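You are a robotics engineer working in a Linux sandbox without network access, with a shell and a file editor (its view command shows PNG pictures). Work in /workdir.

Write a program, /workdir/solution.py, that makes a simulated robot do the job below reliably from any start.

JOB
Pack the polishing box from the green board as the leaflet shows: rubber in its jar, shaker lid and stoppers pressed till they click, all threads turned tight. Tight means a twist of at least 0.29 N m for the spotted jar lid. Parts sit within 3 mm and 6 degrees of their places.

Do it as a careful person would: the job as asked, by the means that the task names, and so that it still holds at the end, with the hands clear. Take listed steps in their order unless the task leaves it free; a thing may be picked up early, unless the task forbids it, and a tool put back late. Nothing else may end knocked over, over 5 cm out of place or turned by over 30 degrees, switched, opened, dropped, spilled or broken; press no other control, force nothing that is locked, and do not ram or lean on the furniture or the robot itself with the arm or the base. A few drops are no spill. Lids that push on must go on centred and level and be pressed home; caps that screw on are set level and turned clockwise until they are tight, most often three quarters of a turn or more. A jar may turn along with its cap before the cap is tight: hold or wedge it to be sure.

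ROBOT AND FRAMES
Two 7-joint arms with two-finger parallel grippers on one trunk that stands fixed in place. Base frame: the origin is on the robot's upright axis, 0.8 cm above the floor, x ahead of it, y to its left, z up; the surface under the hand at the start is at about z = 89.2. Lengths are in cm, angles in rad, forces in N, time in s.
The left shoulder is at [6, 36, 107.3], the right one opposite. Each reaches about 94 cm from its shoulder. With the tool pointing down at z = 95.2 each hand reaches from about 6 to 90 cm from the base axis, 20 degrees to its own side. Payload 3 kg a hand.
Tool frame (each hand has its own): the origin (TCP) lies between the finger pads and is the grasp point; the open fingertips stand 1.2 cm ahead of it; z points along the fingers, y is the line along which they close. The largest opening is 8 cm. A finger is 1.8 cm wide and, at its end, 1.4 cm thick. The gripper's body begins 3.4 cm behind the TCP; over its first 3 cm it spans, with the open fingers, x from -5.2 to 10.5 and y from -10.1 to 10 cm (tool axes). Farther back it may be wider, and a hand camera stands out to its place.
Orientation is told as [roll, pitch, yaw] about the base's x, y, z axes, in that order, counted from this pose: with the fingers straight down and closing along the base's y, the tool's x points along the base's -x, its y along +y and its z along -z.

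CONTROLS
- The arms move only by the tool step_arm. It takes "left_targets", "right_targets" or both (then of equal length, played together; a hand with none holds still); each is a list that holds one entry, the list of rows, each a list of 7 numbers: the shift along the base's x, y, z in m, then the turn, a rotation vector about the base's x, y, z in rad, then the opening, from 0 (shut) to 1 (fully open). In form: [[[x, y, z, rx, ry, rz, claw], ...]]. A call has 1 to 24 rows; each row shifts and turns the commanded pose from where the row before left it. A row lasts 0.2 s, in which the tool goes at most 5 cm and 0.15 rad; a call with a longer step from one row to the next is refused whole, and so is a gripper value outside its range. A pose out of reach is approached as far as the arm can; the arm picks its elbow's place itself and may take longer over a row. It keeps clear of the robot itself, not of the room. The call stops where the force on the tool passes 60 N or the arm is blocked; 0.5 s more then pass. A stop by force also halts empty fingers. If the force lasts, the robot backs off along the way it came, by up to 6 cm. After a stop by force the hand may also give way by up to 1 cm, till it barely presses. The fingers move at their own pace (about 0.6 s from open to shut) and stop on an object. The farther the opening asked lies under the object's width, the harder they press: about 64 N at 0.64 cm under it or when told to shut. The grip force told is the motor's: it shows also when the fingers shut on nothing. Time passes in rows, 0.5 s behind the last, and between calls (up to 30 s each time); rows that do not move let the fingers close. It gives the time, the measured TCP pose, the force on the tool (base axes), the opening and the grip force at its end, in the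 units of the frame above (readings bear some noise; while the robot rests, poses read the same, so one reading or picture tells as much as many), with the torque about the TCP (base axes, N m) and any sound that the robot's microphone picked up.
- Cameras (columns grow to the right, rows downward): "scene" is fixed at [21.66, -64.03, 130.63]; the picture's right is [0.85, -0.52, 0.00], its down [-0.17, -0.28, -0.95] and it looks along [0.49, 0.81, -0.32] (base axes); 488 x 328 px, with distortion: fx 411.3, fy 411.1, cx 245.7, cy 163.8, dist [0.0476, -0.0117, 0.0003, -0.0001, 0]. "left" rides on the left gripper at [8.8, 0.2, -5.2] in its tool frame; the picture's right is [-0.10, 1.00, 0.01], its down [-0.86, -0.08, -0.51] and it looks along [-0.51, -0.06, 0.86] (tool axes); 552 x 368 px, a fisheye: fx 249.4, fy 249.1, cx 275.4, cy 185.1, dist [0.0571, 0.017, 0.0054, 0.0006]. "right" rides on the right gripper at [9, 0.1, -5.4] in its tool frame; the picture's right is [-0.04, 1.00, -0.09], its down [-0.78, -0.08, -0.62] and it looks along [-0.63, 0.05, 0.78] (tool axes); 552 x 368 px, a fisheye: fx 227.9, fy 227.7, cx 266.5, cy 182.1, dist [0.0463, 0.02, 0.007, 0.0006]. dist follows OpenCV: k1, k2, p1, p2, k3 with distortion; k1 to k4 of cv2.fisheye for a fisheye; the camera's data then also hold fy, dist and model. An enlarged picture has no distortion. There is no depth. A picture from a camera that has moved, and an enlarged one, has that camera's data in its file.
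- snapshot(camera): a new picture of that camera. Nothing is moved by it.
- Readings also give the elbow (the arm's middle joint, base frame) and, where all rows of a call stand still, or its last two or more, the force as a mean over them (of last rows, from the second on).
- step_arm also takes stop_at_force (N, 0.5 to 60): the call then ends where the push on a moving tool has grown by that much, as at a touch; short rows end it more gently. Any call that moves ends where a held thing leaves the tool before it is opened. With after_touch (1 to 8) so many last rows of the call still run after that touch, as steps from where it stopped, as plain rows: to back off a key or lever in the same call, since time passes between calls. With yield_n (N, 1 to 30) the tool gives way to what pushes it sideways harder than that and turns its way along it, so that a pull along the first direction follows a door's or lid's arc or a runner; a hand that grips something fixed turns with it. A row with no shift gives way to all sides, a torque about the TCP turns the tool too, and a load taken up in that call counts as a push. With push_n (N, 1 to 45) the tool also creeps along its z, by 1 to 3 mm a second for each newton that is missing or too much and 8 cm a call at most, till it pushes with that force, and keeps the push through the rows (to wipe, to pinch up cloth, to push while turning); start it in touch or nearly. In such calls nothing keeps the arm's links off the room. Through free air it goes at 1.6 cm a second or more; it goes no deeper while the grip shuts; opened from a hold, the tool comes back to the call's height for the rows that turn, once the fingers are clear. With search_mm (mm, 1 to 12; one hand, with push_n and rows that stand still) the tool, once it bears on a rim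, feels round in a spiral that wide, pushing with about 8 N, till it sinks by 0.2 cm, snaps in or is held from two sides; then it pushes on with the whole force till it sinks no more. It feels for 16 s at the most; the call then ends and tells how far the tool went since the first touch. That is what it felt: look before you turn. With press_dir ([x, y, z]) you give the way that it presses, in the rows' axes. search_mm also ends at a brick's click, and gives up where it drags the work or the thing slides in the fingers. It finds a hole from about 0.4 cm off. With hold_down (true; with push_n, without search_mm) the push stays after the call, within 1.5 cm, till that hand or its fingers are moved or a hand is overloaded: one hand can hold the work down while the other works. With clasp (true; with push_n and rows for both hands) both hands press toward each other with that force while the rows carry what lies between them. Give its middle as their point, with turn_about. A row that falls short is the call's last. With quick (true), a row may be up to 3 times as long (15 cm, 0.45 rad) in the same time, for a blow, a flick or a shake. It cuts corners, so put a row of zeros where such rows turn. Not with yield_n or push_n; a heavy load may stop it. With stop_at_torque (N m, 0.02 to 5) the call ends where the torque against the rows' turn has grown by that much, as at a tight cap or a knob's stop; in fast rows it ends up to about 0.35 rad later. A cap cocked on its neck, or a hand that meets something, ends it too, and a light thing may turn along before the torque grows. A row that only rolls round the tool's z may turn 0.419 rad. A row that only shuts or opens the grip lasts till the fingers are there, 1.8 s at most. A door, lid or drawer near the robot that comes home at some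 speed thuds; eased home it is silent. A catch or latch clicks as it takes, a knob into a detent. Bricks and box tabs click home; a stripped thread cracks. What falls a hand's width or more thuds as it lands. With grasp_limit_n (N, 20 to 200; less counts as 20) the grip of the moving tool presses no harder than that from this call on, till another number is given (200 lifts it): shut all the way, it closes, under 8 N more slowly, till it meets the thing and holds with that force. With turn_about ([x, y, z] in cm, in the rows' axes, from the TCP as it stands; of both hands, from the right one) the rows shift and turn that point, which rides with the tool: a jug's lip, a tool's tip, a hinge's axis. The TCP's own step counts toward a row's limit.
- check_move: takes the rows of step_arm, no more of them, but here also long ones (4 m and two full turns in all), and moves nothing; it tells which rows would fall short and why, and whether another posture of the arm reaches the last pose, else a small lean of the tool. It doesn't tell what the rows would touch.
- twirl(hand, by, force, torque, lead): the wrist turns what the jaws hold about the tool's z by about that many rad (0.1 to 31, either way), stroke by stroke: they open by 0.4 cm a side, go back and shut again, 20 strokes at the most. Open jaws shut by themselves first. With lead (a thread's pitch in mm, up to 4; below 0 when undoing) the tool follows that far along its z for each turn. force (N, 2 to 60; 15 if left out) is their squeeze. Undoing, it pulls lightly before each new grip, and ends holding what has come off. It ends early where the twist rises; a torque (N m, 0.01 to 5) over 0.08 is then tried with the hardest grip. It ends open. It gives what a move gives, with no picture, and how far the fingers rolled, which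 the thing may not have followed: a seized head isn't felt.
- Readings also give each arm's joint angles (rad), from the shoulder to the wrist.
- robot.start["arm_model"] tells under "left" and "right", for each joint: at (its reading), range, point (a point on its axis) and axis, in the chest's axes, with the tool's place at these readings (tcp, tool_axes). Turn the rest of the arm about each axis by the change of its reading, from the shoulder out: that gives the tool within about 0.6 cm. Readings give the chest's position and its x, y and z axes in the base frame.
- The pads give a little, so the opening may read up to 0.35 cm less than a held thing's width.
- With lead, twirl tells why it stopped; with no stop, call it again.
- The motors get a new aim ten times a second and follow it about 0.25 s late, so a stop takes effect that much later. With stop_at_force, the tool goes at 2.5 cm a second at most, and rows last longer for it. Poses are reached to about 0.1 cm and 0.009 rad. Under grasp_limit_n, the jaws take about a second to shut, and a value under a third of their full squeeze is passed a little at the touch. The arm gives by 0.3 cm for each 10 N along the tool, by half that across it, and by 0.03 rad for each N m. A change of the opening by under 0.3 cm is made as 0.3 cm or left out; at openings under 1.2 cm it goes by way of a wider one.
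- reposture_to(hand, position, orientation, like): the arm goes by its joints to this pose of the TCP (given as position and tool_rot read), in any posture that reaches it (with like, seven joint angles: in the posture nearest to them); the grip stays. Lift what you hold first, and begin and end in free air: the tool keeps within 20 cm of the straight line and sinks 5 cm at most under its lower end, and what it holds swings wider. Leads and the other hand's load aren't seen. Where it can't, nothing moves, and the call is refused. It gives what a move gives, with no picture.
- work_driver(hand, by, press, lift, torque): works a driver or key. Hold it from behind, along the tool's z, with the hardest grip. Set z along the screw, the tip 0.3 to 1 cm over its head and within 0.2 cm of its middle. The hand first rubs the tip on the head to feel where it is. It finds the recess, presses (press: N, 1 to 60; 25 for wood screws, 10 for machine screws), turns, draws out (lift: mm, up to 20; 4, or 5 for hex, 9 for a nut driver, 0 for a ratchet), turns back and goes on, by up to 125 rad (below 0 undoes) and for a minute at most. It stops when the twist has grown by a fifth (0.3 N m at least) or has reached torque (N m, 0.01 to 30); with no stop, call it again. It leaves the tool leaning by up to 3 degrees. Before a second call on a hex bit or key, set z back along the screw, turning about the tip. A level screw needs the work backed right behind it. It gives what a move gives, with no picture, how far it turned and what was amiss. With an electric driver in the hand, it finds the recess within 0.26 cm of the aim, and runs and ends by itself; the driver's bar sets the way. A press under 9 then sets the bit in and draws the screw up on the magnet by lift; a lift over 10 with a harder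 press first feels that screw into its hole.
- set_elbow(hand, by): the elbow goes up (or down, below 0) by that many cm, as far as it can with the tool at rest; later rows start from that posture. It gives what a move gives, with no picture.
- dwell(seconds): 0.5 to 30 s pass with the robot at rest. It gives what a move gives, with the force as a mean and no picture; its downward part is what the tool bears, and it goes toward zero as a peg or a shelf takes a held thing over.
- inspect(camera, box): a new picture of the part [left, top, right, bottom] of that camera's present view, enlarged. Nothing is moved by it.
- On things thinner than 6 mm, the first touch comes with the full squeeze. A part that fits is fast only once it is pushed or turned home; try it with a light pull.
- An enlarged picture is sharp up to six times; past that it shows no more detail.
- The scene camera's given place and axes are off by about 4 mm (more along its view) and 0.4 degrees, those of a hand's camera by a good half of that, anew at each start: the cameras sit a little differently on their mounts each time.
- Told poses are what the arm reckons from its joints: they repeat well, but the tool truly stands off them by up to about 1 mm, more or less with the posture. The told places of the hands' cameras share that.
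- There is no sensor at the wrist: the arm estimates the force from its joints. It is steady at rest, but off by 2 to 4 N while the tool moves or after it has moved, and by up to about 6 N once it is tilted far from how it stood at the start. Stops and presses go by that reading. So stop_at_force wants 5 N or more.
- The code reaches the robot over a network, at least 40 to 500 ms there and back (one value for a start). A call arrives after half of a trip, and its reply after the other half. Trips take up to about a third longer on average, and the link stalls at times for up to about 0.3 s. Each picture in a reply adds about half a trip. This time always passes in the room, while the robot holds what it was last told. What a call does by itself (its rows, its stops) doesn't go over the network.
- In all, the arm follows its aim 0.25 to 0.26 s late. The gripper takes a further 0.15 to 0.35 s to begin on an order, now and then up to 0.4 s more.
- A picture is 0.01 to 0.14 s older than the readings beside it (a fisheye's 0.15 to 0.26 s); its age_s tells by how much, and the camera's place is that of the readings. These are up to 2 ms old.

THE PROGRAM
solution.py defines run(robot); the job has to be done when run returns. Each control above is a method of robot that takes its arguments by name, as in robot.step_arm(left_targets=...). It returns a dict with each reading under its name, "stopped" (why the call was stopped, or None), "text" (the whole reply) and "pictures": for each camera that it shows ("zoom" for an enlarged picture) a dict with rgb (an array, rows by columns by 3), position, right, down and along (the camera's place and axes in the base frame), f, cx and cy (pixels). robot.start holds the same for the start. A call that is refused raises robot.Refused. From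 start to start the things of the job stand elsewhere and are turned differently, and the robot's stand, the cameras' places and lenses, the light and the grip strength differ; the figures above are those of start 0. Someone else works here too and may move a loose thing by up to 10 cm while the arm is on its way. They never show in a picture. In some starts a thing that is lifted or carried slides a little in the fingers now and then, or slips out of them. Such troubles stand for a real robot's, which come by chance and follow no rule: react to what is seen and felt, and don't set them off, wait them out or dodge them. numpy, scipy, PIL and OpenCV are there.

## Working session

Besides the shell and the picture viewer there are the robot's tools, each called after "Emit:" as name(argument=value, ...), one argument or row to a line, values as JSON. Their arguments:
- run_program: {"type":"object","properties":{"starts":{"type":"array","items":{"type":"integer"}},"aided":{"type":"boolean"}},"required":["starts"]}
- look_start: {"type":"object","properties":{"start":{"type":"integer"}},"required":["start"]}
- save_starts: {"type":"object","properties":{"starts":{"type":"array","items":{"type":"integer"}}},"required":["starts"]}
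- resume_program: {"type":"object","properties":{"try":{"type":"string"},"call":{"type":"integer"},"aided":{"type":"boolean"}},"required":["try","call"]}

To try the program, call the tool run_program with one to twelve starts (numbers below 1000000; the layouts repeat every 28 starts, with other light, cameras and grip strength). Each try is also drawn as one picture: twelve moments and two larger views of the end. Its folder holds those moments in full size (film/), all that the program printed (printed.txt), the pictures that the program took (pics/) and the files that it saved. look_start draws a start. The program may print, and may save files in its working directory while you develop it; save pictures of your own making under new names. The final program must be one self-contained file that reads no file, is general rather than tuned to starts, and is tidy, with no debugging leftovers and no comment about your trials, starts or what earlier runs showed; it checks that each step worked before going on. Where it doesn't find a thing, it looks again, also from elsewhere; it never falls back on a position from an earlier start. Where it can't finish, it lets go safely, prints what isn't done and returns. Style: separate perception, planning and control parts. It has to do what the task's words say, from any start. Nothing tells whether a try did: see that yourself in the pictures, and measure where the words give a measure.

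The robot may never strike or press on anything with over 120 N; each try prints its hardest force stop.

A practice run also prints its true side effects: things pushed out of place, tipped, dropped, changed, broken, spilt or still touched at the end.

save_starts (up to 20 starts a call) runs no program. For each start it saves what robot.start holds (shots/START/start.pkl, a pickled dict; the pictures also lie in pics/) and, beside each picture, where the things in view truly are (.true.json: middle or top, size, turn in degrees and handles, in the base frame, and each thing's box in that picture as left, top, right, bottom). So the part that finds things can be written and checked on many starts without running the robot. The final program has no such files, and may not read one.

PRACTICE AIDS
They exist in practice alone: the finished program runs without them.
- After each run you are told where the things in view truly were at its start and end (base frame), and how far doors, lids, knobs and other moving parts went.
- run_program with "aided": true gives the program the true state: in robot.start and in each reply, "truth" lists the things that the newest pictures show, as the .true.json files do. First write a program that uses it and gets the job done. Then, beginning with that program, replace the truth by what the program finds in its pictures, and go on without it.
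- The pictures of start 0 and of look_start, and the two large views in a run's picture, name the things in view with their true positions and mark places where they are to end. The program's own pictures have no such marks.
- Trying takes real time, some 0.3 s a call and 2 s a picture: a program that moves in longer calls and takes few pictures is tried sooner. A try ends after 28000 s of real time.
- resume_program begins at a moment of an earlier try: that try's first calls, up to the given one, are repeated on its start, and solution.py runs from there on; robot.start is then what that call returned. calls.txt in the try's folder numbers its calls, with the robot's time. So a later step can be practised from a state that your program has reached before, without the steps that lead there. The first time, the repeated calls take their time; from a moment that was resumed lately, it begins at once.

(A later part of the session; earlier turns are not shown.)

```bash
cd /workdir && ls && wc -l src/*.py && cat src/00_head.py src/10_geometry.py src/20_shapes.py src/24_hand.py
```

```text
bak
exp
pics
runs
shots
solution.py
src
start0
tools
   16 src/00_head.py
  101 src/10_geometry.py
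  181 src/20_shapes.py
   46 src/24_hand.py
  212 src/25_kit.py
   50 src/28_scene.py
  132 src/30_view.py
  108 src/35_box.py
  254 src/40_parts.py
   35 src/45_clutter.py
   97 src/50_arm.py
   67 src/55_relief.py
  257 src/58_plan.py
   47 src/60_route.py
  161 src/70_hand.py
   85 src/72_lookout.py
  138 src/74_handler.py
 1987 total
"""Packs the polishing box in the order that its leaflet shows.

The file has five parts: geometry, the shapes of the kit, perception, planning and control.
Lengths are in cm, angles in rad, forces in N.
"""
import itertools
import re
from dataclasses import dataclass, replace
from functools import cache, cached_property

import cv2
import numpy as np
from scipy import ndimage, optimize
from scipy.spatial import KDTree
from scipy.spatial.transform import Rotation


# ======================================================================================
# Geometry
# ======================================================================================

X, Y, Z = np.eye(3)


def norm(v):
    return np.sqrt(np.einsum("...i,...i", v, v))


def unit(v):
    v = np.asarray(v, float)
    return v / np.maximum(norm(v), 1e-9)[..., None]


def turn(rotvec):
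    return cv2.Rodrigues(np.asarray(rotvec, float))[0]


def rotvec_of(matrix):
    return Rotation.from_matrix(matrix).as_rotvec()


def wrap(angle):
    return (angle + np.pi) % (2 * np.pi) - np.pi


def heading_of(v):
    return np.arctan2(v[..., 1], v[..., 0])


def level(angle):
    """The horizontal unit vector with this heading."""
    return np.stack([np.cos(angle), np.sin(angle), np.zeros_like(angle, float)], -1)


def angle_between(a, b):
    return np.arccos(np.clip(np.sum(unit(a) * unit(b), -1), -1, 1))


def shortest_turn(a, b):
    """The smallest rotation that takes direction a to direction b."""
    axis = np.cross(a, b)
    if norm(axis) < 1e-8:
        axis = np.cross(a, X if abs(a[0]) < 0.9 else Y)
    return turn(unit(axis) * angle_between(a, b))


def steps(low, high, spacing):
    """Evenly spread values from low to high, at most spacing apart."""
    return np.linspace(low, high, int(np.ceil(abs(high - low) / spacing - 1e-9)) + 1)


def grid(*axes):
    return np.stack(np.meshgrid(*axes, indexing="ij"), -1).reshape(-1, len(axes)).astype(float)


def disc(radius):
    """A round kernel with this radius in cells."""
    span = np.arange(-int(radius + 0.4), int(radius + 0.4) + 1)
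    return (np.hypot(*np.meshgrid(span, span)) <= radius + 0.4).astype(np.uint8)


class Pose:
    """A rigid frame: its origin p and its axes, the columns of R."""

    def __init__(self, p=(0, 0, 0), R=None):
        self.p = np.array(p, float)
        self.R = np.eye(3) if R is None else np.array(R, float)

    def __mul__(self, other):
        return Pose(self.p + self.R @ other.p, self.R @ other.R)

    @property
    def axis(self):
        return self.R[:, 2]

    def inverse(self):
        return Pose(-self.R.T @ self.p, self.R.T)

    def apply(self, points):
        return np.asarray(points) @ self.R.T + self.p

    def local(self, points):
        return (np.asarray(points) - self.p) @ self.R

    def shifted(self, shift):
        return Pose(self.p + shift, self.R)

    def turned(self, matrix, about=None):
        about = self.p if about is None else about
        return Pose(about + matrix @ (self.p - about), matrix @ self.R)

    def is_near(self, other, distance, angle):
        return norm(other.p - self.p) <= distance and norm(rotvec_of(other.R @ self.R.T)) <= angle

    def toward(self, other, share):
        return Pose(self.p + share * (other.p - self.p), turn(share * rotvec_of(other.R @ self.R.T)) @ self.R)


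# ======================================================================================
# Shapes
# ======================================================================================

class Shape:
    """A solid in its own frame.

    skin, normals and paints sample its surface; outline(eye) gives the points and tangents
    of the edges seen from there; contains(points) tells which points lie inside.
    """

    def hides(self, points, eye):
        """Which of the points this solid hides from the eye."""
        rays = unit(eye - points)
        middle = -np.sum(points * rays, -1)
        half = np.sqrt(np.maximum(self.reach ** 2 - np.sum(points ** 2, -1) + middle ** 2, 0))
        near, far = np.maximum(middle - half, 0.12), np.minimum(middle + half, norm(eye - points))
        hidden = far > near
        if hidden.any():
            depths = near[hidden, None] + (far - near)[hidden, None] * (np.arange(24) / 23) ** 1.5
            hidden[hidden] = self.contains(points[hidden, None] + depths[..., None] * rays[hidden, None]).any(1)
        return hidden

    def lift(self, axes):
        """How far the origin lies above the lowest point when the solid has these axes."""
        return -(self.skin @ axes[2]).min()

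    @cached_property
    def dabs(self):
        """An even choice of some two hundred painted points of the skin."""
        painted = np.flatnonzero(self.paints != "")
        return painted[(np.arange(200) * 0.618034 % 1 * len(painted)).astype(int)]


class Lathe(Shape):
    """A solid of revolution about z, with its origin at half its height.

    The profile runs from the middle of the foot to the middle of the top. Each row gives a
    radius, a height, the paint of the stretch that ends there, and whether that ring shows
    as a line.
    """

    def __init__(self, profile, height=None):
        rz = np.array([row[:2] for row in profile], float)
        self.height, self.radius = height or rz[:, 1].max(), rz[:, 0].max()
        self.symmetries = np.array([turn(angle * Z) for angle in np.radians(np.arange(0, 360, 10))])
        self.rz = rz = rz - [0, self.height / 2]
        self.reach = norm(rz).max()
        self.lined = np.array([len(row) > 3 for row in profile])
        self.slopes = unit(np.diff(rz, axis=0)[:, ::-1] * [1, -1])
        skin, normals, paints = [], [], []
        for a, b, slope, row in zip(rz, rz[1:], self.slopes, profile[1:]):
            for share in steps(0, 1, min(0.16 / norm(b - a), 0.5))[1:]:
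                r, z = a + share * (b - a)
                ring = level(steps(0, 2 * np.pi, 0.16 / max(r, 0.1))[1:])
                skin.append(r * ring + z * Z)
                normals.append(slope[0] * ring + slope[1] * Z)
                paints += [row[2] if share < 1 else ""] * len(ring)
        self.skin, self.normals, self.paints = np.vstack(skin), np.vstack(normals), np.array(paints)
        section = np.zeros((int(self.height * 50) + 9, int(self.radius * 50) + 5), np.uint8)
        cv2.fillPoly(section, [np.round((rz + [0, self.height / 2]) * 50 + [0, 4]).astype(np.int32)], 1)
        self.section = cv2.erode(section, np.ones((5, 5))).astype(bool)

    def aligned(self, axes, like):
        """Of the axes that give the same solid as these, those nearest to like."""
        return shortest_turn(like[:, 2], axes[:, 2]) @ like

    def contains(self, points):
        rows, columns = self.section.shape
        r = np.minimum(np.hypot(points[..., 0], points[..., 1]) * 50 + 0.5, columns - 1)
        z = np.clip((points[..., 2] + self.height / 2) * 50 + 4.5, 0, rows - 1)
        return self.section[z.astype(int), r.astype(int)]

    @cache
    def rings(self, spacing):
        """Points round every ring of the profile: the ring's number, the point and its tangent."""
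        angles = [steps(0, 2 * np.pi, spacing / r)[1:] for r in self.rz[1:-1, 0]]
        ring, angles = np.repeat(np.arange(len(angles)) + 1, list(map(len, angles))), np.concatenate(angles)
        return ring, self.rz[ring, :1] * level(angles) + self.rz[ring, 1:] * Z, level(angles + np.pi / 2)

    @cache
    def flanks(self, spacing):
        """Points along every stretch of the profile: the stretch's number, the point and its tangent."""
        lines = [line_points(a, b, spacing) for a, b in zip(self.rz, self.rz[1:])]
        return np.repeat(np.arange(len(lines)), [len(line) for line, _ in lines]), *joined(lines)

    def outline(self, eye, spacing):
        swing = self.slopes[:, 0] * np.hypot(eye[0], eye[1])
        bias = self.slopes[:, 1] * eye[2] - np.sum(self.slopes * self.rz[:-1], 1)
        ring, points, tangents = self.rings(spacing)
        cosines = tangents @ level(heading_of(eye) + np.pi / 2)
        before, after = (swing[k] * cosines + bias[k] > 0 for k in (ring - 1, ring))
        shown = np.where(self.lined[ring], before | after, before ^ after)
        edges = [(points[shown], tangents[shown])]
        grazed = (abs(bias) < abs(swing))[self.flanks(spacing)[0]]
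        stretch, *flank = (values[grazed] for values in self.flanks(spacing))
        for side in (-1, 1):
            radial = level(heading_of(eye) + side * np.arccos(-bias[stretch] / swing[stretch]))
            edges.append([rz[:, :1] * radial + rz[:, 1:] * Z for rz in flank])
        points, tangents = joined(edges)
        seen = ~self.hides(points, eye)
        return points[seen], tangents[seen]


class Brick(Shape):
    """A cuboid with bevelled edges."""

    def __init__(self, size, bevel=0.0, paint=""):
        self.half, self.bevel = np.array(size) / 2, bevel
        self.height, self.radius, self.reach = size[2], norm(self.half[:2]), norm(self.half)
        self.symmetries = Rotation.create_group("D4" if size[0] == size[1] else "D2").as_matrix()
        skin, normals, paints = [], [], []
        for k, side in itertools.product(range(3), (-1, 1)):
            face = grid(*[[side * h] if i == k else steps(bevel - h, h - bevel, 0.16)
                          for i, h in enumerate(self.half)])
            skin.append(face)
            normals.append(np.tile(side * np.eye(3)[k], (len(face), 1)))
            paints += [paint] * len(face)
        self.skin, self.normals, self.paints = np.vstack(skin), np.vstack(normals), np.array(paints)

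    def aligned(self, axes, like):
        return max(axes @ self.symmetries, key=lambda other: np.sum(other * like))

    def contains(self, points):
        return (abs(points) < self.half - self.bevel / 2).all(-1)

    def outline(self, eye, spacing):
        corners = np.vstack([grid(*[(-h, h) for h in self.half - self.bevel * (1 - e)]) for e in np.eye(3)])
        seen = (corners - eye) @ shortest_turn(Z, -eye)
        rim = corners[cv2.convexHull((1000 * seen[:, :2] / seen[:, 2:]).astype(np.float32), returnPoints=False)[:, 0]]
        return polygon_points(rim, spacing)


class Easel(Shape):
    """A leaning sheet with its stand, with its origin in the middle of the sheet."""

    def __init__(self, width, setback, height, depth):
        self.half, self.back = np.array([width, setback, height]) / 2, depth - setback / 2
        self.reach = norm(self.half + (depth - setback) * Y)
        self.corners = self.half * [[-1, -1, -1], [1, -1, -1], [1, 1, 1], [-1, 1, 1]]
        self.skin = grid(steps(-width / 2, width / 2, 0.2), steps(-setback / 2, self.back, 0.2), [0])
        self.skin[:, 2] = np.minimum(self.skin[:, 1] / self.half[1], 1) * self.half[2]

    def contains(self, points):
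        x, y, z = np.moveaxis(points / self.half, -1, 0)
        return (abs(x) < 1.02) & (points[..., 1] < self.back) & (z < np.minimum(y, 1) + 0.05) & (z > -1)


def line_points(a, b, spacing):
    """Points along a straight edge, and their tangents."""
    a, b = np.asarray(a, float), np.asarray(b, float)
    count = int(norm(b - a) / spacing + 0.5)
    return a + ((np.arange(count) + 0.5) / max(count, 1))[:, None] * (b - a), np.tile(unit(b - a), (count, 1))


def polygon_points(corners, spacing):
    return joined(line_points(a, b, spacing) for a, b in zip(corners, np.roll(corners, 1, 0)))


def joined(edges):
    points, tangents = zip(*edges)
    return np.vstack(points), np.vstack(tangents)


def loop_points(centre, size, spacing):
    """Points and tangents round a level circle (one size) or rectangle (two sizes)."""
    if len(size) == 1:
        angles = steps(0, 2 * np.pi, 2 * spacing / size[0])[1:]
        return centre + size[0] / 2 * level(angles), level(angles + np.pi / 2)
    corners = centre + np.array([[1, 1, 0], [-1, 1, 0], [-1, -1, 0], [1, -1, 0]]) * [size[0] / 2, size[1] / 2, 0]
    return polygon_points(corners, spacing)


def crosses_box(points, eye, low, high):
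    """Which of the sight lines from the eye to the points pass through the box."""
    rays = points - eye
    rays = np.where(abs(rays) < 1e-9, 1e-9, rays)
    a, b = (np.asarray(low) - eye) / rays, (np.asarray(high) - eye) / rays
    return np.maximum(np.minimum(a, b).max(-1), 0) < np.minimum(np.maximum(a, b).min(-1), 1)


# The hand, as boxes in the tool's frame, and the forearm, as balls: how far each lies behind
# the wrist and toward the robot's middle, and its radius.

HANDS = ("left", "right")
DOWN = np.diag([-1.0, 1.0, -1.0])
TIP = 1.2
WIDEST = 8.0
TOUCH = 6.0
PAD_MIDDLE, PAD_HALF = 0.35, (0.9, 1.0, 0.85)
PALM = ((-2.1, -10.3, -6.0), (2.1, 10.3, -3.4))
HAND_BOXES = [
    PALM,
    ((-2.7, -10.3, -8.0), (2.7, 10.3, -6.0)),
    ((-3.2, -10.4, -11.5), (3.2, 10.4, -8.0)),
    ((-3.6, -9.0, -15.0), (3.6, 9.0, -11.5)),
    ((-4.4, -3.5, -24.0), (4.4, 3.5, -10.5)),
    ((-5.3, -2.5, -8.2), (-2.7, 2.5, -4.3)),
    ((2.7, -0.8, -9.8), (7.5, 0.8, -6.5)),
    ((7.3, -1.7, -8.3), (11.0, 1.7, -4.7)),
]
FOREARM = [(0, 0, 5), (0, 4, 5), (0, 8, 5), (5, 8, 4.2), (10, 7, 3.8), (15, 4.5, 4.3), (20, 1, 5.5), (27, 0, 5.5)]


def finger_boxes(opening):
    """Pad, slant and root of both fingers."""
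    boxes = []
    for half, inner, outer, back, front in ((0.9, 0, 1.4, -0.5, TIP), (1.0, 0.8, 2.1, -1.4, -0.5),
                                            (1.05, 1.2, 2.65, -3.4, -1.4)):
        for side in (-1, 1):
            near, far = sorted((side * (opening / 2 + inner), side * (opening / 2 + outer)))
            boxes.append(((-half, near, back), (half, far, front)))
    return boxes


def cloud_of(boxes, spacing):
    """Points on the faces of the boxes."""
    clouds = []
    for low, high in boxes:
        points = grid(*[steps(a, b, spacing) for a, b in zip(low, high)])
        clouds.append(points[(np.isclose(points, low) | np.isclose(points, high)).any(1)])
    return np.vstack(clouds)


FINGER_CLOUD = np.vstack([cloud_of([box], 0.3 if box[1][2] > 0 else 0.55) for box in finger_boxes(0)[1::2]])
BODY_CLOUD = np.vstack([cloud_of([box], 0.8 if box[1][2] > -7 else 1.5) for box in HAND_BOXES])
```

```bash
cd /workdir && cat src/25_kit.py src/28_scene.py src/30_view.py
```

```text
# The box and the board. Places are given in the box's frame: the origin lies under its
# middle on the board, x runs along the row of bottles toward the brush, y from the front
# to that row.

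BOARD_HEIGHT = 91.0
TABLE, DECK, CRUISE = -1.2, 4.6, 13.0
BOX_SIZE = (24.2, 16.6, 5.0)
BAIZE_SIZE = (56.4, 24.4)
LEAFLET = Easel(42.0, 15.1, 26.5, 19.3)


@dataclass
class Level:
    """A level circle (one size) or rectangle (two sizes) at some height, sunk below rim if a hole."""
    centre: tuple
    size: tuple
    height: float
    rim: float = DECK

    def covers(self, places):
        if len(self.size) == 1:
            return norm(places - self.centre) < self.size[0] / 2
        return (abs(places - self.centre) < np.divide(self.size, 2)).all(-1)

    def edge(self, height, spacing):
        return loop_points(np.array([*self.centre, height]), self.size, spacing)


TERRACES = [
    Level((0.0, 0.2), (58.0, 26.0), 0.0, TABLE),
    Level((0.0, 0.2), BAIZE_SIZE, 0.0, 0.0),
    Level((19.5, -8.8), (12.0, 3.2), 1.4, 0.0),
    Level((-25.5, -8.8), (3.6, 3.6), 2.6, 0.0),
    Level((0.0, 0.0), BOX_SIZE[:2], BOX_SIZE[2], 0.0),
    Level((0.0, 0.0), (22.6, 15.0), DECK, BOX_SIZE[2]),
]
RACK_HOLES = [Level((x, -8.8), (1.2,), 0.4, 1.4) for x in (15.5, 19.5, 23.5)] + [Level((-25.5, -8.8), (1.05,), 0.1, 2.6)]
POCKETS = {
    "polish bottle": Level((-7.8, 4.4), (4.76,), 1.1),
    "spirit bottle": Level((-0.5, 4.4), (4.16,), 1.1),
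    "oil bottle": Level((6.2, 4.4), (3.56,), 1.1),
    "brush": Level((10.2, 4.8), (1.0,), 1.1),
    "shellac stick": Level((10.2, 0.4), (1.44, 1.44), 1.1),
    "jar": Level((-7.2, -3.8), (5.96,), 2.2),
    "shaker": Level((-0.3, -4.2), (3.66,), 2.3),
    "cork block": Level((7.2, -4.4), (6.76, 2.76), 2.3),
}
HOLES = RACK_HOLES + list(POCKETS.values())


# The loose parts. A part's own z points up when it is packed. Paints are ranges of hue
# (degrees), saturation and brightness.

LINE = True
PAINTS = {
    "amber": ((17, 38), (0.56, 1.0), (140, 255)),
    "black": ((0, 360), (0.0, 0.15), (15, 95)),
    "blue": ((205, 245), (0.45, 1.0), (50, 255)),
    "brass": ((20, 45), (0.5, 1.0), (35, 150)),
    "bristle": ((5, 38), (0.22, 0.48), (30, 85)),
    "brown": ((5, 26), (0.48, 0.8), (55, 185)),
    "cloth": ((-20, 40), (0.1, 0.5), (10, 50)),
    "cork": ((22, 40), (0.34, 0.55), (85, 240)),
    "cream": ((10, 80), (0.04, 0.3), (140, 255)),
    "frill": ((-10, 28), (0.22, 0.6), (70, 220)),
    "handle": ((5, 26), (0.6, 1.0), (55, 220)),
    "red": ((-32, 6), (0.45, 1.0), (70, 255)),
    "tin": ((0, 360), (0.0, 0.15), (62, 255)),
    "yellow": ((28, 56), (0.5, 1.0), (55, 255)),
}


@dataclass
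class Grasp:
    """The tool's pose in a part's frame, the width between the pads and how poor the hold is."""
    tool: Pose
    width: float
    cost: float


@dataclass
class Band:
    """A stretch of even width that the pads can close on, along y, with z as its length.

    span, and the heights that the pads' middle may take, count from the part's foot. The pads
    may also stand aside by the offsets; flat is the half width of a level face.
    """
    width: float
    span: tuple
    heights: tuple
    offsets: tuple = (0.0,)
    flat: float = 0.0
    cost: float = 0.0
    frame: Pose = None


class Kind:
    """One sort of part: its solid, what shows of it, how it can lie and how it can be held."""

    def __init__(self, name, shape, bands, tilts=(0, 90), look=None, clarity=0.65, squeeze=25):
        self.name, self.shape, self.bands, self.look, self.clarity = name, shape, bands, look or shape, clarity
        self.squeeze = squeeze
        self.rests = [turn(np.radians(tilt) * X) for tilt in tilts]

    @property
    def safe_rests(self):
        """The ways in which the part may be put down: lying, or upright if it is not slender."""
        stands = self.shape.height < 6 * self.shape.radius
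        return [rest for rest in self.rests if abs(rest[2, 2]) < 0.1 or (stands and rest[2, 2] > 0.9)]

    @cached_property
    def grasps(self):
        grasps, skin = [], self.shape.skin[::5]
        for band in self.bands:
            frame = band.frame or Pose(-self.shape.height / 2 * Z)
            face = grid(steps(-band.flat, band.flat, 0.1), [0], steps(*band.span, 0.05))
            boxes = np.array(HAND_BOXES + finger_boxes(band.width + 0.2)) + 0.07 * np.array([[-1], [1]])
            for height, offset, pitch in itertools.product(band.heights, band.offsets, np.radians(np.arange(-180, 180, 7.5))):
                axes = turn(pitch * Y) @ DOWN
                tool = Pose(height * Z + np.copysign(offset, pitch) * X - PAD_MIDDLE * axes[:, 2], axes)
                touched = face[(abs(tool.local(face) - PAD_MIDDLE * Z) < PAD_HALF).all(1)]
                contact = min(norm(np.ptp(touched, axis=0)), 1.7) if len(touched) else 0
                points = (frame * tool).local(skin)[:, None]
                if contact > 0.5 and not ((points > boxes[:, 0]) & (points < boxes[:, 1])).all(-1).any():
                    grasps.append(Grasp(frame * tool, band.width, band.cost + 0.8 / contact + 0.4 * offset))
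        return grasps


def bottle(name, r, paint):
    return Kind(name, Lathe([(0, 0), (r - 0.17, 0, paint), (r, 0.17, paint), (r, 2.4, paint), (r, 6.0, ""),
                             (r, 6.4, paint), (0.95, 8.0, paint), (0.95, 8.5, paint), (1.03, 8.6, paint),
                             (1.03, 9.8, paint), (0.58, 9.8, paint, LINE), (0.58, 8.2, ""), (0, 8.2, "")]),
                [Band(2.06, (8.6, 9.8), (9.2, 9.45)), Band(2 * r, (0.2, 6.4), (3.5, 5.6, 6.2), cost=0.2),
                 Band(2 * r, (0.2, 6.4), (1.2,), cost=1.0)], squeeze=45)


def lid(name, r, height, paint, side, heights, clarity):
    return Kind(name, Lathe([(0, 0), (r - 0.2, 0, paint, LINE), (r, 0, paint), (r, height - 0.1, side),
                             (r - 0.05, height, paint, LINE), (0, height, paint)]),
                [Band(2 * r, (0, height), heights)], tilts=(0, 180, 90), clarity=clarity)


JAR = Kind("jar", Lathe([(0, 0), (2.9, 0, ""), (2.9, 3.6, ""), (2.5, 5.0, ""), (2.8, 5.35, ""), (2.5, 5.5, ""),
                         (2.5, 6.8, ""), (0, 6.8, "")]),
           [Band(5.0, (5.6, 6.8), (6.6, 6.9)), Band(5.8, (0.2, 3.6), (2.8,), cost=0.5)],
           look=Lathe([(2.5, 5.3), (2.82, 5.3, "red"), (2.82, 5.4, "red"), (2.5, 5.5, "red"), (2.5, 5.25, "red"),
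                       (2.6, 5.25, "")], height=6.8))
RUBBER = Kind("rubber", Lathe([(0, 0), (1.5, 0, ""), (1.65, 1.0, ""), (1.38, 2.8, ""), (1.38, 5.4, ""), (0, 5.4, "")]),
              [Band(2.76, (3.0, 5.4), (5.3, 5.6))],
              look=Lathe([(0, 0), (1.45, 0, "cloth"), (1.62, 0.3, "cloth"), (1.65, 1.2, "cloth"), (1.45, 2.4, "cloth"),
                          (1.0, 3.9, "cloth"), (1.55, 4.8, "frill"), (1.55, 5.1, "frill"), (0, 4.9, "frill")], height=5.4),
              clarity=0.4)
JAR_LID = lid("spotted jar lid", 2.75, 1.4, "red", "red", (1.1, 1.3, 1.5), 0.52)
SHAKER = Kind("shaker", Lathe([(0, 0), (1.75, 0, "tin"), (1.75, 0.3, ""), (1.75, 3.4, "yellow"), (1.75, 3.7, "tin"),
                               (1.57, 3.7, "tin"), (1.57, 4.3, "tin"), (1.5, 4.4, "tin"), (0, 4.4, "tin")]),
              [Band(3.5, (0, 3.7), (3.4, 3.75))], tilts=(0, 90))
SHAKER_LID = lid("shaker lid", 1.85, 1.1, "tin", "", (1.05, 1.25, 1.42), 0.7)
STICK = Kind("shellac stick", Brick((1.3, 1.3, 6.0), 0.05, "amber"),
             [Band(1.3, (0, 6), (5.0, 5.5, 5.9), (0.0, 0.45, 0.8), 0.65), Band(1.3, (0, 6), (3.5, 4.8, 6.0), (0.95,), 0.65),
              Band(6.0, (-0.65, 0.65), (0.45, 0.95), flat=0.65, frame=Pose(R=turn(np.pi / 2 * X)))], tilts=(90, 0))
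BLOCK = Kind("cork block", Brick((6.6, 2.6, 4.4), 0.2, "cork"),
             [Band(2.6, (0.2, 4.2), (3.5, 3.8, 4.1), (0.0, 2.0), 3.1),
              Band(6.6, (0.2, 4.2), (3.8, 4.15), (0.0, 0.3), 1.1, 0.4, Pose(-2.2 * Z, turn(np.pi / 2 * Z))),
              Band(4.4, (-1.1, 1.1), (0.3,), (0.0, 2.0), 3.1, 0.4, Pose(R=turn(np.pi / 2 * X)))])
BLOCK.rests.append(turn(np.pi / 2 * Y))
POLISH = bottle("polish bottle", 2.3, "brown")
SPIRIT = bottle("spirit bottle", 2.0, "blue")
OIL = bottle("oil bottle", 1.7, "cream")
STOPPER = Kind("stopper", Lathe([(0, 0), (0.43, 0, "cork"), (0.55, 0.15, "cork"), (0.55, 1.0, "cork", LINE),
                                 (1.05, 1.0, "black", LINE), (1.05, 2.08, "black"), (0.98, 2.2, "black", LINE),
                                 (0, 2.2, "black")]),
               [Band(2.1, (1.0, 2.15), (0.75, 1.1, 1.6, 2.05, 2.3), (0.0, 0.4))], tilts=(0, 180, 90, 60), clarity=0.6)
BRUSH = Kind("brush", Lathe([(0, 0), (0.42, 0, "handle"), (0.45, 3.8, "handle"), (0.65, 5.5, "handle"),
                             (0.65, 8.3, "handle"), (0.68, 8.35, ""), (0.68, 9.5, "brass"), (0.9, 10.7, "bristle"),
                             (0.3, 12.4, "bristle"), (0, 12.4, "bristle")]),
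             [Band(1.33, (5.5, 9.5), (6.6, 7.6, 8.4, 8.85), (0.0, 0.4, 0.8))])


@dataclass(eq=False)
class Step:
    """One step of the leaflet: a part goes into a pocket, or onto the part that stands there.

    foot is the height of the part's foot above the pocket's floor, depth how far it slides
    in, and short how far above its place it may be let go.
    """
    kind: Kind
    host: Kind = None
    foot: float = 0.0
    depth: float = None
    short: float = 0.0
    finish: str = None

    def __post_init__(self):
        self.pocket = POCKETS[(self.host or self.kind).name]
        self.depth = self.depth or DECK - self.pocket.height
        self.name = self.kind.name + (f" of the {self.host.name}" if self.kind is STOPPER else "")
        self.place = Pose([*self.pocket.centre, self.pocket.height + self.foot + self.kind.shape.height / 2])


STEPS = [
    [Step(JAR)],
    [Step(RUBBER, JAR, 0.33, 6.5, 2.6)],
    [Step(JAR_LID, JAR, 6.0, 0.8, finish="screw")],
    [Step(SHAKER)],
    [Step(SHAKER_LID, SHAKER, 3.7, 0.7, 0.2, "press")],
    [Step(STICK), Step(BLOCK)],
    [Step(kind) for kind in (POLISH, SPIRIT, OIL)],
    [Step(STOPPER, kind, 8.8, 1.0, 0.4, "press") for kind in (POLISH, SPIRIT, OIL)],
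    [Step(BRUSH)],
]


@dataclass(eq=False)
class Part:
    kind: Kind
    pose: Pose = None
    packed: bool = False


class Scene:
    """What is known of the table: the box's pose, the parts, and points on other things."""

    def __init__(self):
        self.box = Pose([60, 0, BOARD_HEIGHT], turn(-np.pi / 2 * Z))
        self.parts = [Part(kind) for kind in (SPIRIT, OIL, POLISH, JAR_LID, BLOCK, STICK, SHAKER, JAR, SHAKER_LID, BRUSH,
                                              RUBBER, STOPPER, STOPPER, STOPPER)]
        self.leaflet = None
        self.clutter = np.zeros((0, 3))

    def place_box(self, box):
        """Sets the box's pose and, till it is seen, keeps room for the leaflet behind it."""
        self.box = box
        self.leaflet = box * Pose([0, BAIZE_SIZE[1] / 2 + LEAFLET.half[1] + 4, TABLE + LEAFLET.half[2]])

    def others(self, *left_out):
        return [part for part in self.parts if part.pose is not None and part not in left_out]

    def solids(self, *left_out):
        """The shapes and poses of the leaflet and the parts."""
        parts = [(part.kind.shape, part.pose) for part in self.others(*left_out)]
        return parts + [(LEAFLET, self.leaflet)] * (self.leaflet is not None)

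    def ground(self, points):
        """The height of the table, board or box under each point."""
        places = self.box.local(points)[..., :2]
        heights = np.full(places.shape[:-1], TABLE)
        for area in TERRACES + HOLES:
            heights[area.covers(places)] = area.height
        return self.box.p[2] + heights

    def hides(self, points, eye, *left_out):
        """Which points the board's fittings, the leaflet or an opaque part hide from the eye."""
        hidden, local = np.zeros(len(points), bool), self.box.local(points)
        for area in TERRACES:
            centre, half = np.array(area.centre), np.divide(area.size, 2)
            hidden |= crosses_box(local, self.box.local(eye), [*(centre - half), TABLE], [*(centre + half), area.height - 0.5])
        for shape, pose in self.solids(*left_out):
            if shape is not JAR.shape:
                hidden |= shape.hides(pose.local(points), pose.local(eye))
        return hidden

# ======================================================================================
# Perception
# ======================================================================================

CHANNELS = np.array([[0.4, 0.4, 0.2], [1.2, -1.2, 0], [0, 1.2, -1.2]], np.float32)


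class View:
    """A picture with its camera, and the pose and opening of the hand that carries it."""

    def __init__(self, picture, hand=None, tool=None, opening=0.0, distance=42.0):
        self.rgb = np.ascontiguousarray(picture["rgb"])
        self.told = Pose(picture["position"], np.c_[picture["right"], picture["down"], picture["along"]])
        self.pose = self.told
        self.focal = np.array([picture["f"], picture.get("fy", picture["f"])])
        self.centre = np.array([picture["cx"], picture["cy"]])
        self.size = np.array(self.rgb.shape[1::-1])
        self.model, self.dist = picture.get("model"), picture.get("dist")
        self.hand, self.tool, self.opening, self.scale = hand, tool, opening, picture["f"] / distance
        self.smooth = cv2.GaussianBlur(self.rgb.astype(np.float32), (0, 0), 0.7) @ CHANNELS.T
        self.maps = {}

    def project(self, points, pose=None):
        q = (pose or self.pose).local(points)
        if self.model == "fisheye":
            r = np.maximum(norm(q[..., :2]), 1e-9)
            angle = np.minimum(np.arctan2(r, q[..., 2]), 1.5)
            scale = angle * np.polyval([*self.dist[::-1], 1], angle ** 2) / r
        else:
            scale = 1 / np.maximum(q[..., 2], 0.1)
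            if self.model:
                r2 = np.minimum((norm(q[..., :2]) * scale) ** 2, 2)
                scale = scale * (1 + self.dist[0] * r2 + self.dist[1] * r2 ** 2)
        return q[..., :2] * scale[..., None] * self.focal + self.centre

    def cast(self, pixels, heights):
        """The points at these heights that the pixels of an enlarged picture show."""
        rays = np.c_[(pixels - self.centre) / self.focal, np.ones(len(pixels))] @ self.pose.R.T
        return self.pose.p + rays * ((heights - self.pose.p[2]) / rays[:, 2])[:, None]

    def scale_at(self, point):
        """Pixels per cm at this point."""
        return self.focal[0] / max(self.pose.local(point)[2], 1.0)

    def frames(self, points):
        pixels = self.project(points)
        return ((pixels > 3) & (pixels < self.size - 4)).all(-1)

    def stencil(self, points, width):
        """A mask of the pixels within about width cm of the points."""
        mask = np.zeros(self.rgb.shape[:2], np.uint8)
        columns, rows = np.round(self.project(points[self.frames(points)])).astype(int).T
        mask[rows, columns] = 1
        return cv2.dilate(mask, disc(width * self.scale + 0.5))

    def shows(self, points):
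        """Which points lie inside the picture and are not behind the camera's own hand."""
        seen = self.frames(points)
        if self.tool is not None:
            low, high = np.array(finger_boxes(self.opening) + [PALM]).transpose(1, 0, 2)
            seen &= ~crosses_box(self.tool.local(points)[..., None, :], self.tool.local(self.pose.p),
                                 low - 0.12, high + 0.12).any(-1)
        return seen

    def snap(self, points, tangents, reach):
        """Looks across each edge point for the nearest clear edge within reach pixels.

        Gives the pixels found, the edges' normals in the picture and weights from 0 to 1.
        """
        pixels = self.project(points)
        along = unit(self.project(points + 0.01 * tangents) - pixels)
        across = along[:, ::-1] * [1, -1]
        offsets = np.arange(-np.ceil(reach) - 2, np.ceil(reach) + 2.1, 0.5)
        spots = (pixels[:, None, None] + offsets[:, None, None] * across[:, None, None]
                 + np.arange(-3, 3.1, 1.5)[:, None] * along[:, None, None])
        profile = sample(self.smooth, spots).mean(2)
        contrast = norm(profile[:, 4:] - profile[:, :-4]) / (profile[..., 0].mean(1)[:, None] + 12)
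        left, middle, right, offsets = contrast[:, :-2], contrast[:, 1:-1], contrast[:, 2:], offsets[3:-3]
        clear = middle ** 2 / (middle ** 2 + 0.07 ** 2) * ((middle >= left) & (middle > right))
        best = (clear * middle ** 0.2 * np.exp(-(offsets / reach) ** 2)).argmax(1)
        left, middle, right, clear = (a[np.arange(len(best)), best] for a in (left, middle, right, clear))
        fine = np.clip(0.25 * (left - right) / np.minimum(left - 2 * middle + right, -1e-6), -0.25, 0.25)
        return pixels + (offsets[best] + fine)[:, None] * across, across, clear


def sample(image, pixels):
    """The image's values at these pixels, interpolated."""
    count = pixels.size // 2
    padded = np.zeros((count // 256 + 1, 256, 2), np.float32)
    padded.reshape(-1, 2)[:count] = pixels.reshape(-1, 2)
    values = cv2.remap(image, padded, None, cv2.INTER_LINEAR, borderMode=cv2.BORDER_REPLICATE)
    return values.reshape(-1, *image.shape[2:])[:count].reshape(*pixels.shape[:-1], *image.shape[2:])


def edge_map(view, slack):
    """For eight directions, how clear an edge runs within slack pixels of each pixel."""
    slack = int(np.clip(round(slack), 1, 16))
    if ("edges", slack) not in view.maps:
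        image = cv2.GaussianBlur(view.smooth, (0, 0), 0.5 + 0.1 * slack)
        light = cv2.blur(image[..., 0], (9, 9)) + 12
        dx, dy = (cv2.Sobel(image, -1, *order, scale=0.25 + 0.012 * slack) for order in ((1, 0), (0, 1)))
        xx, yy, xy = (np.sum(a * b, -1) / light ** 2 for a, b in ((dx, dx), (dy, dy), (dx, dy)))
        layers = []
        for angle in np.arange(8) * np.pi / 4:
            aligned = np.maximum((xx - yy) * np.float32(np.cos(angle)) + 2 * xy * np.float32(np.sin(angle)), 0)
            layer = aligned ** 3 / ((xx + yy) ** 2 + 1e-12) / (xx + yy + 0.07 ** 2)
            layers.append(cv2.GaussianBlur(cv2.dilate((255 * layer).astype(np.uint8), disc(slack - 1)), (0, 0), 0.5 * slack))
        view.maps["edges", slack] = np.stack(layers)
    return view.maps["edges", slack]


def edge_votes(view, points, tangents, shifts, slack):
    """How well the edges show in the view for each shift of them, allowing slack cm."""
    layers = edge_map(view, slack * view.scale_at(points.mean(0)))
    along = view.project(points + 0.01 * tangents) - view.project(points)
    layer = np.round(heading_of(along) * 8 / np.pi + 4).astype(int) % 8
    pixels = np.round(view.project(points + shifts[:, None])).astype(int)
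    inside = ((pixels >= 0) & (pixels < view.size)).all(-1)
    pixels = pixels * inside[..., None]
    return np.where(inside, layers[layer, pixels[..., 1], pixels[..., 0]], 70).mean(1) / 255


def edge_equations(view, points, tangents, reach):
    """For each edge point: how the picture's edge moves with the point, the misfit in pixels,
    and a weight that fades for faint and for distant edges."""
    found, across, clear = view.snap(points, tangents, reach)
    pixels = view.project(points)
    slopes = np.stack([np.sum((view.project(points + 0.01 * e) - pixels) * across, -1) / 0.01 for e in np.eye(3)], -1)
    misfit = np.sum((found - pixels) * across, -1)
    return slopes, misfit, clear / (1 + (2 * misfit / reach) ** 2) ** 2
```

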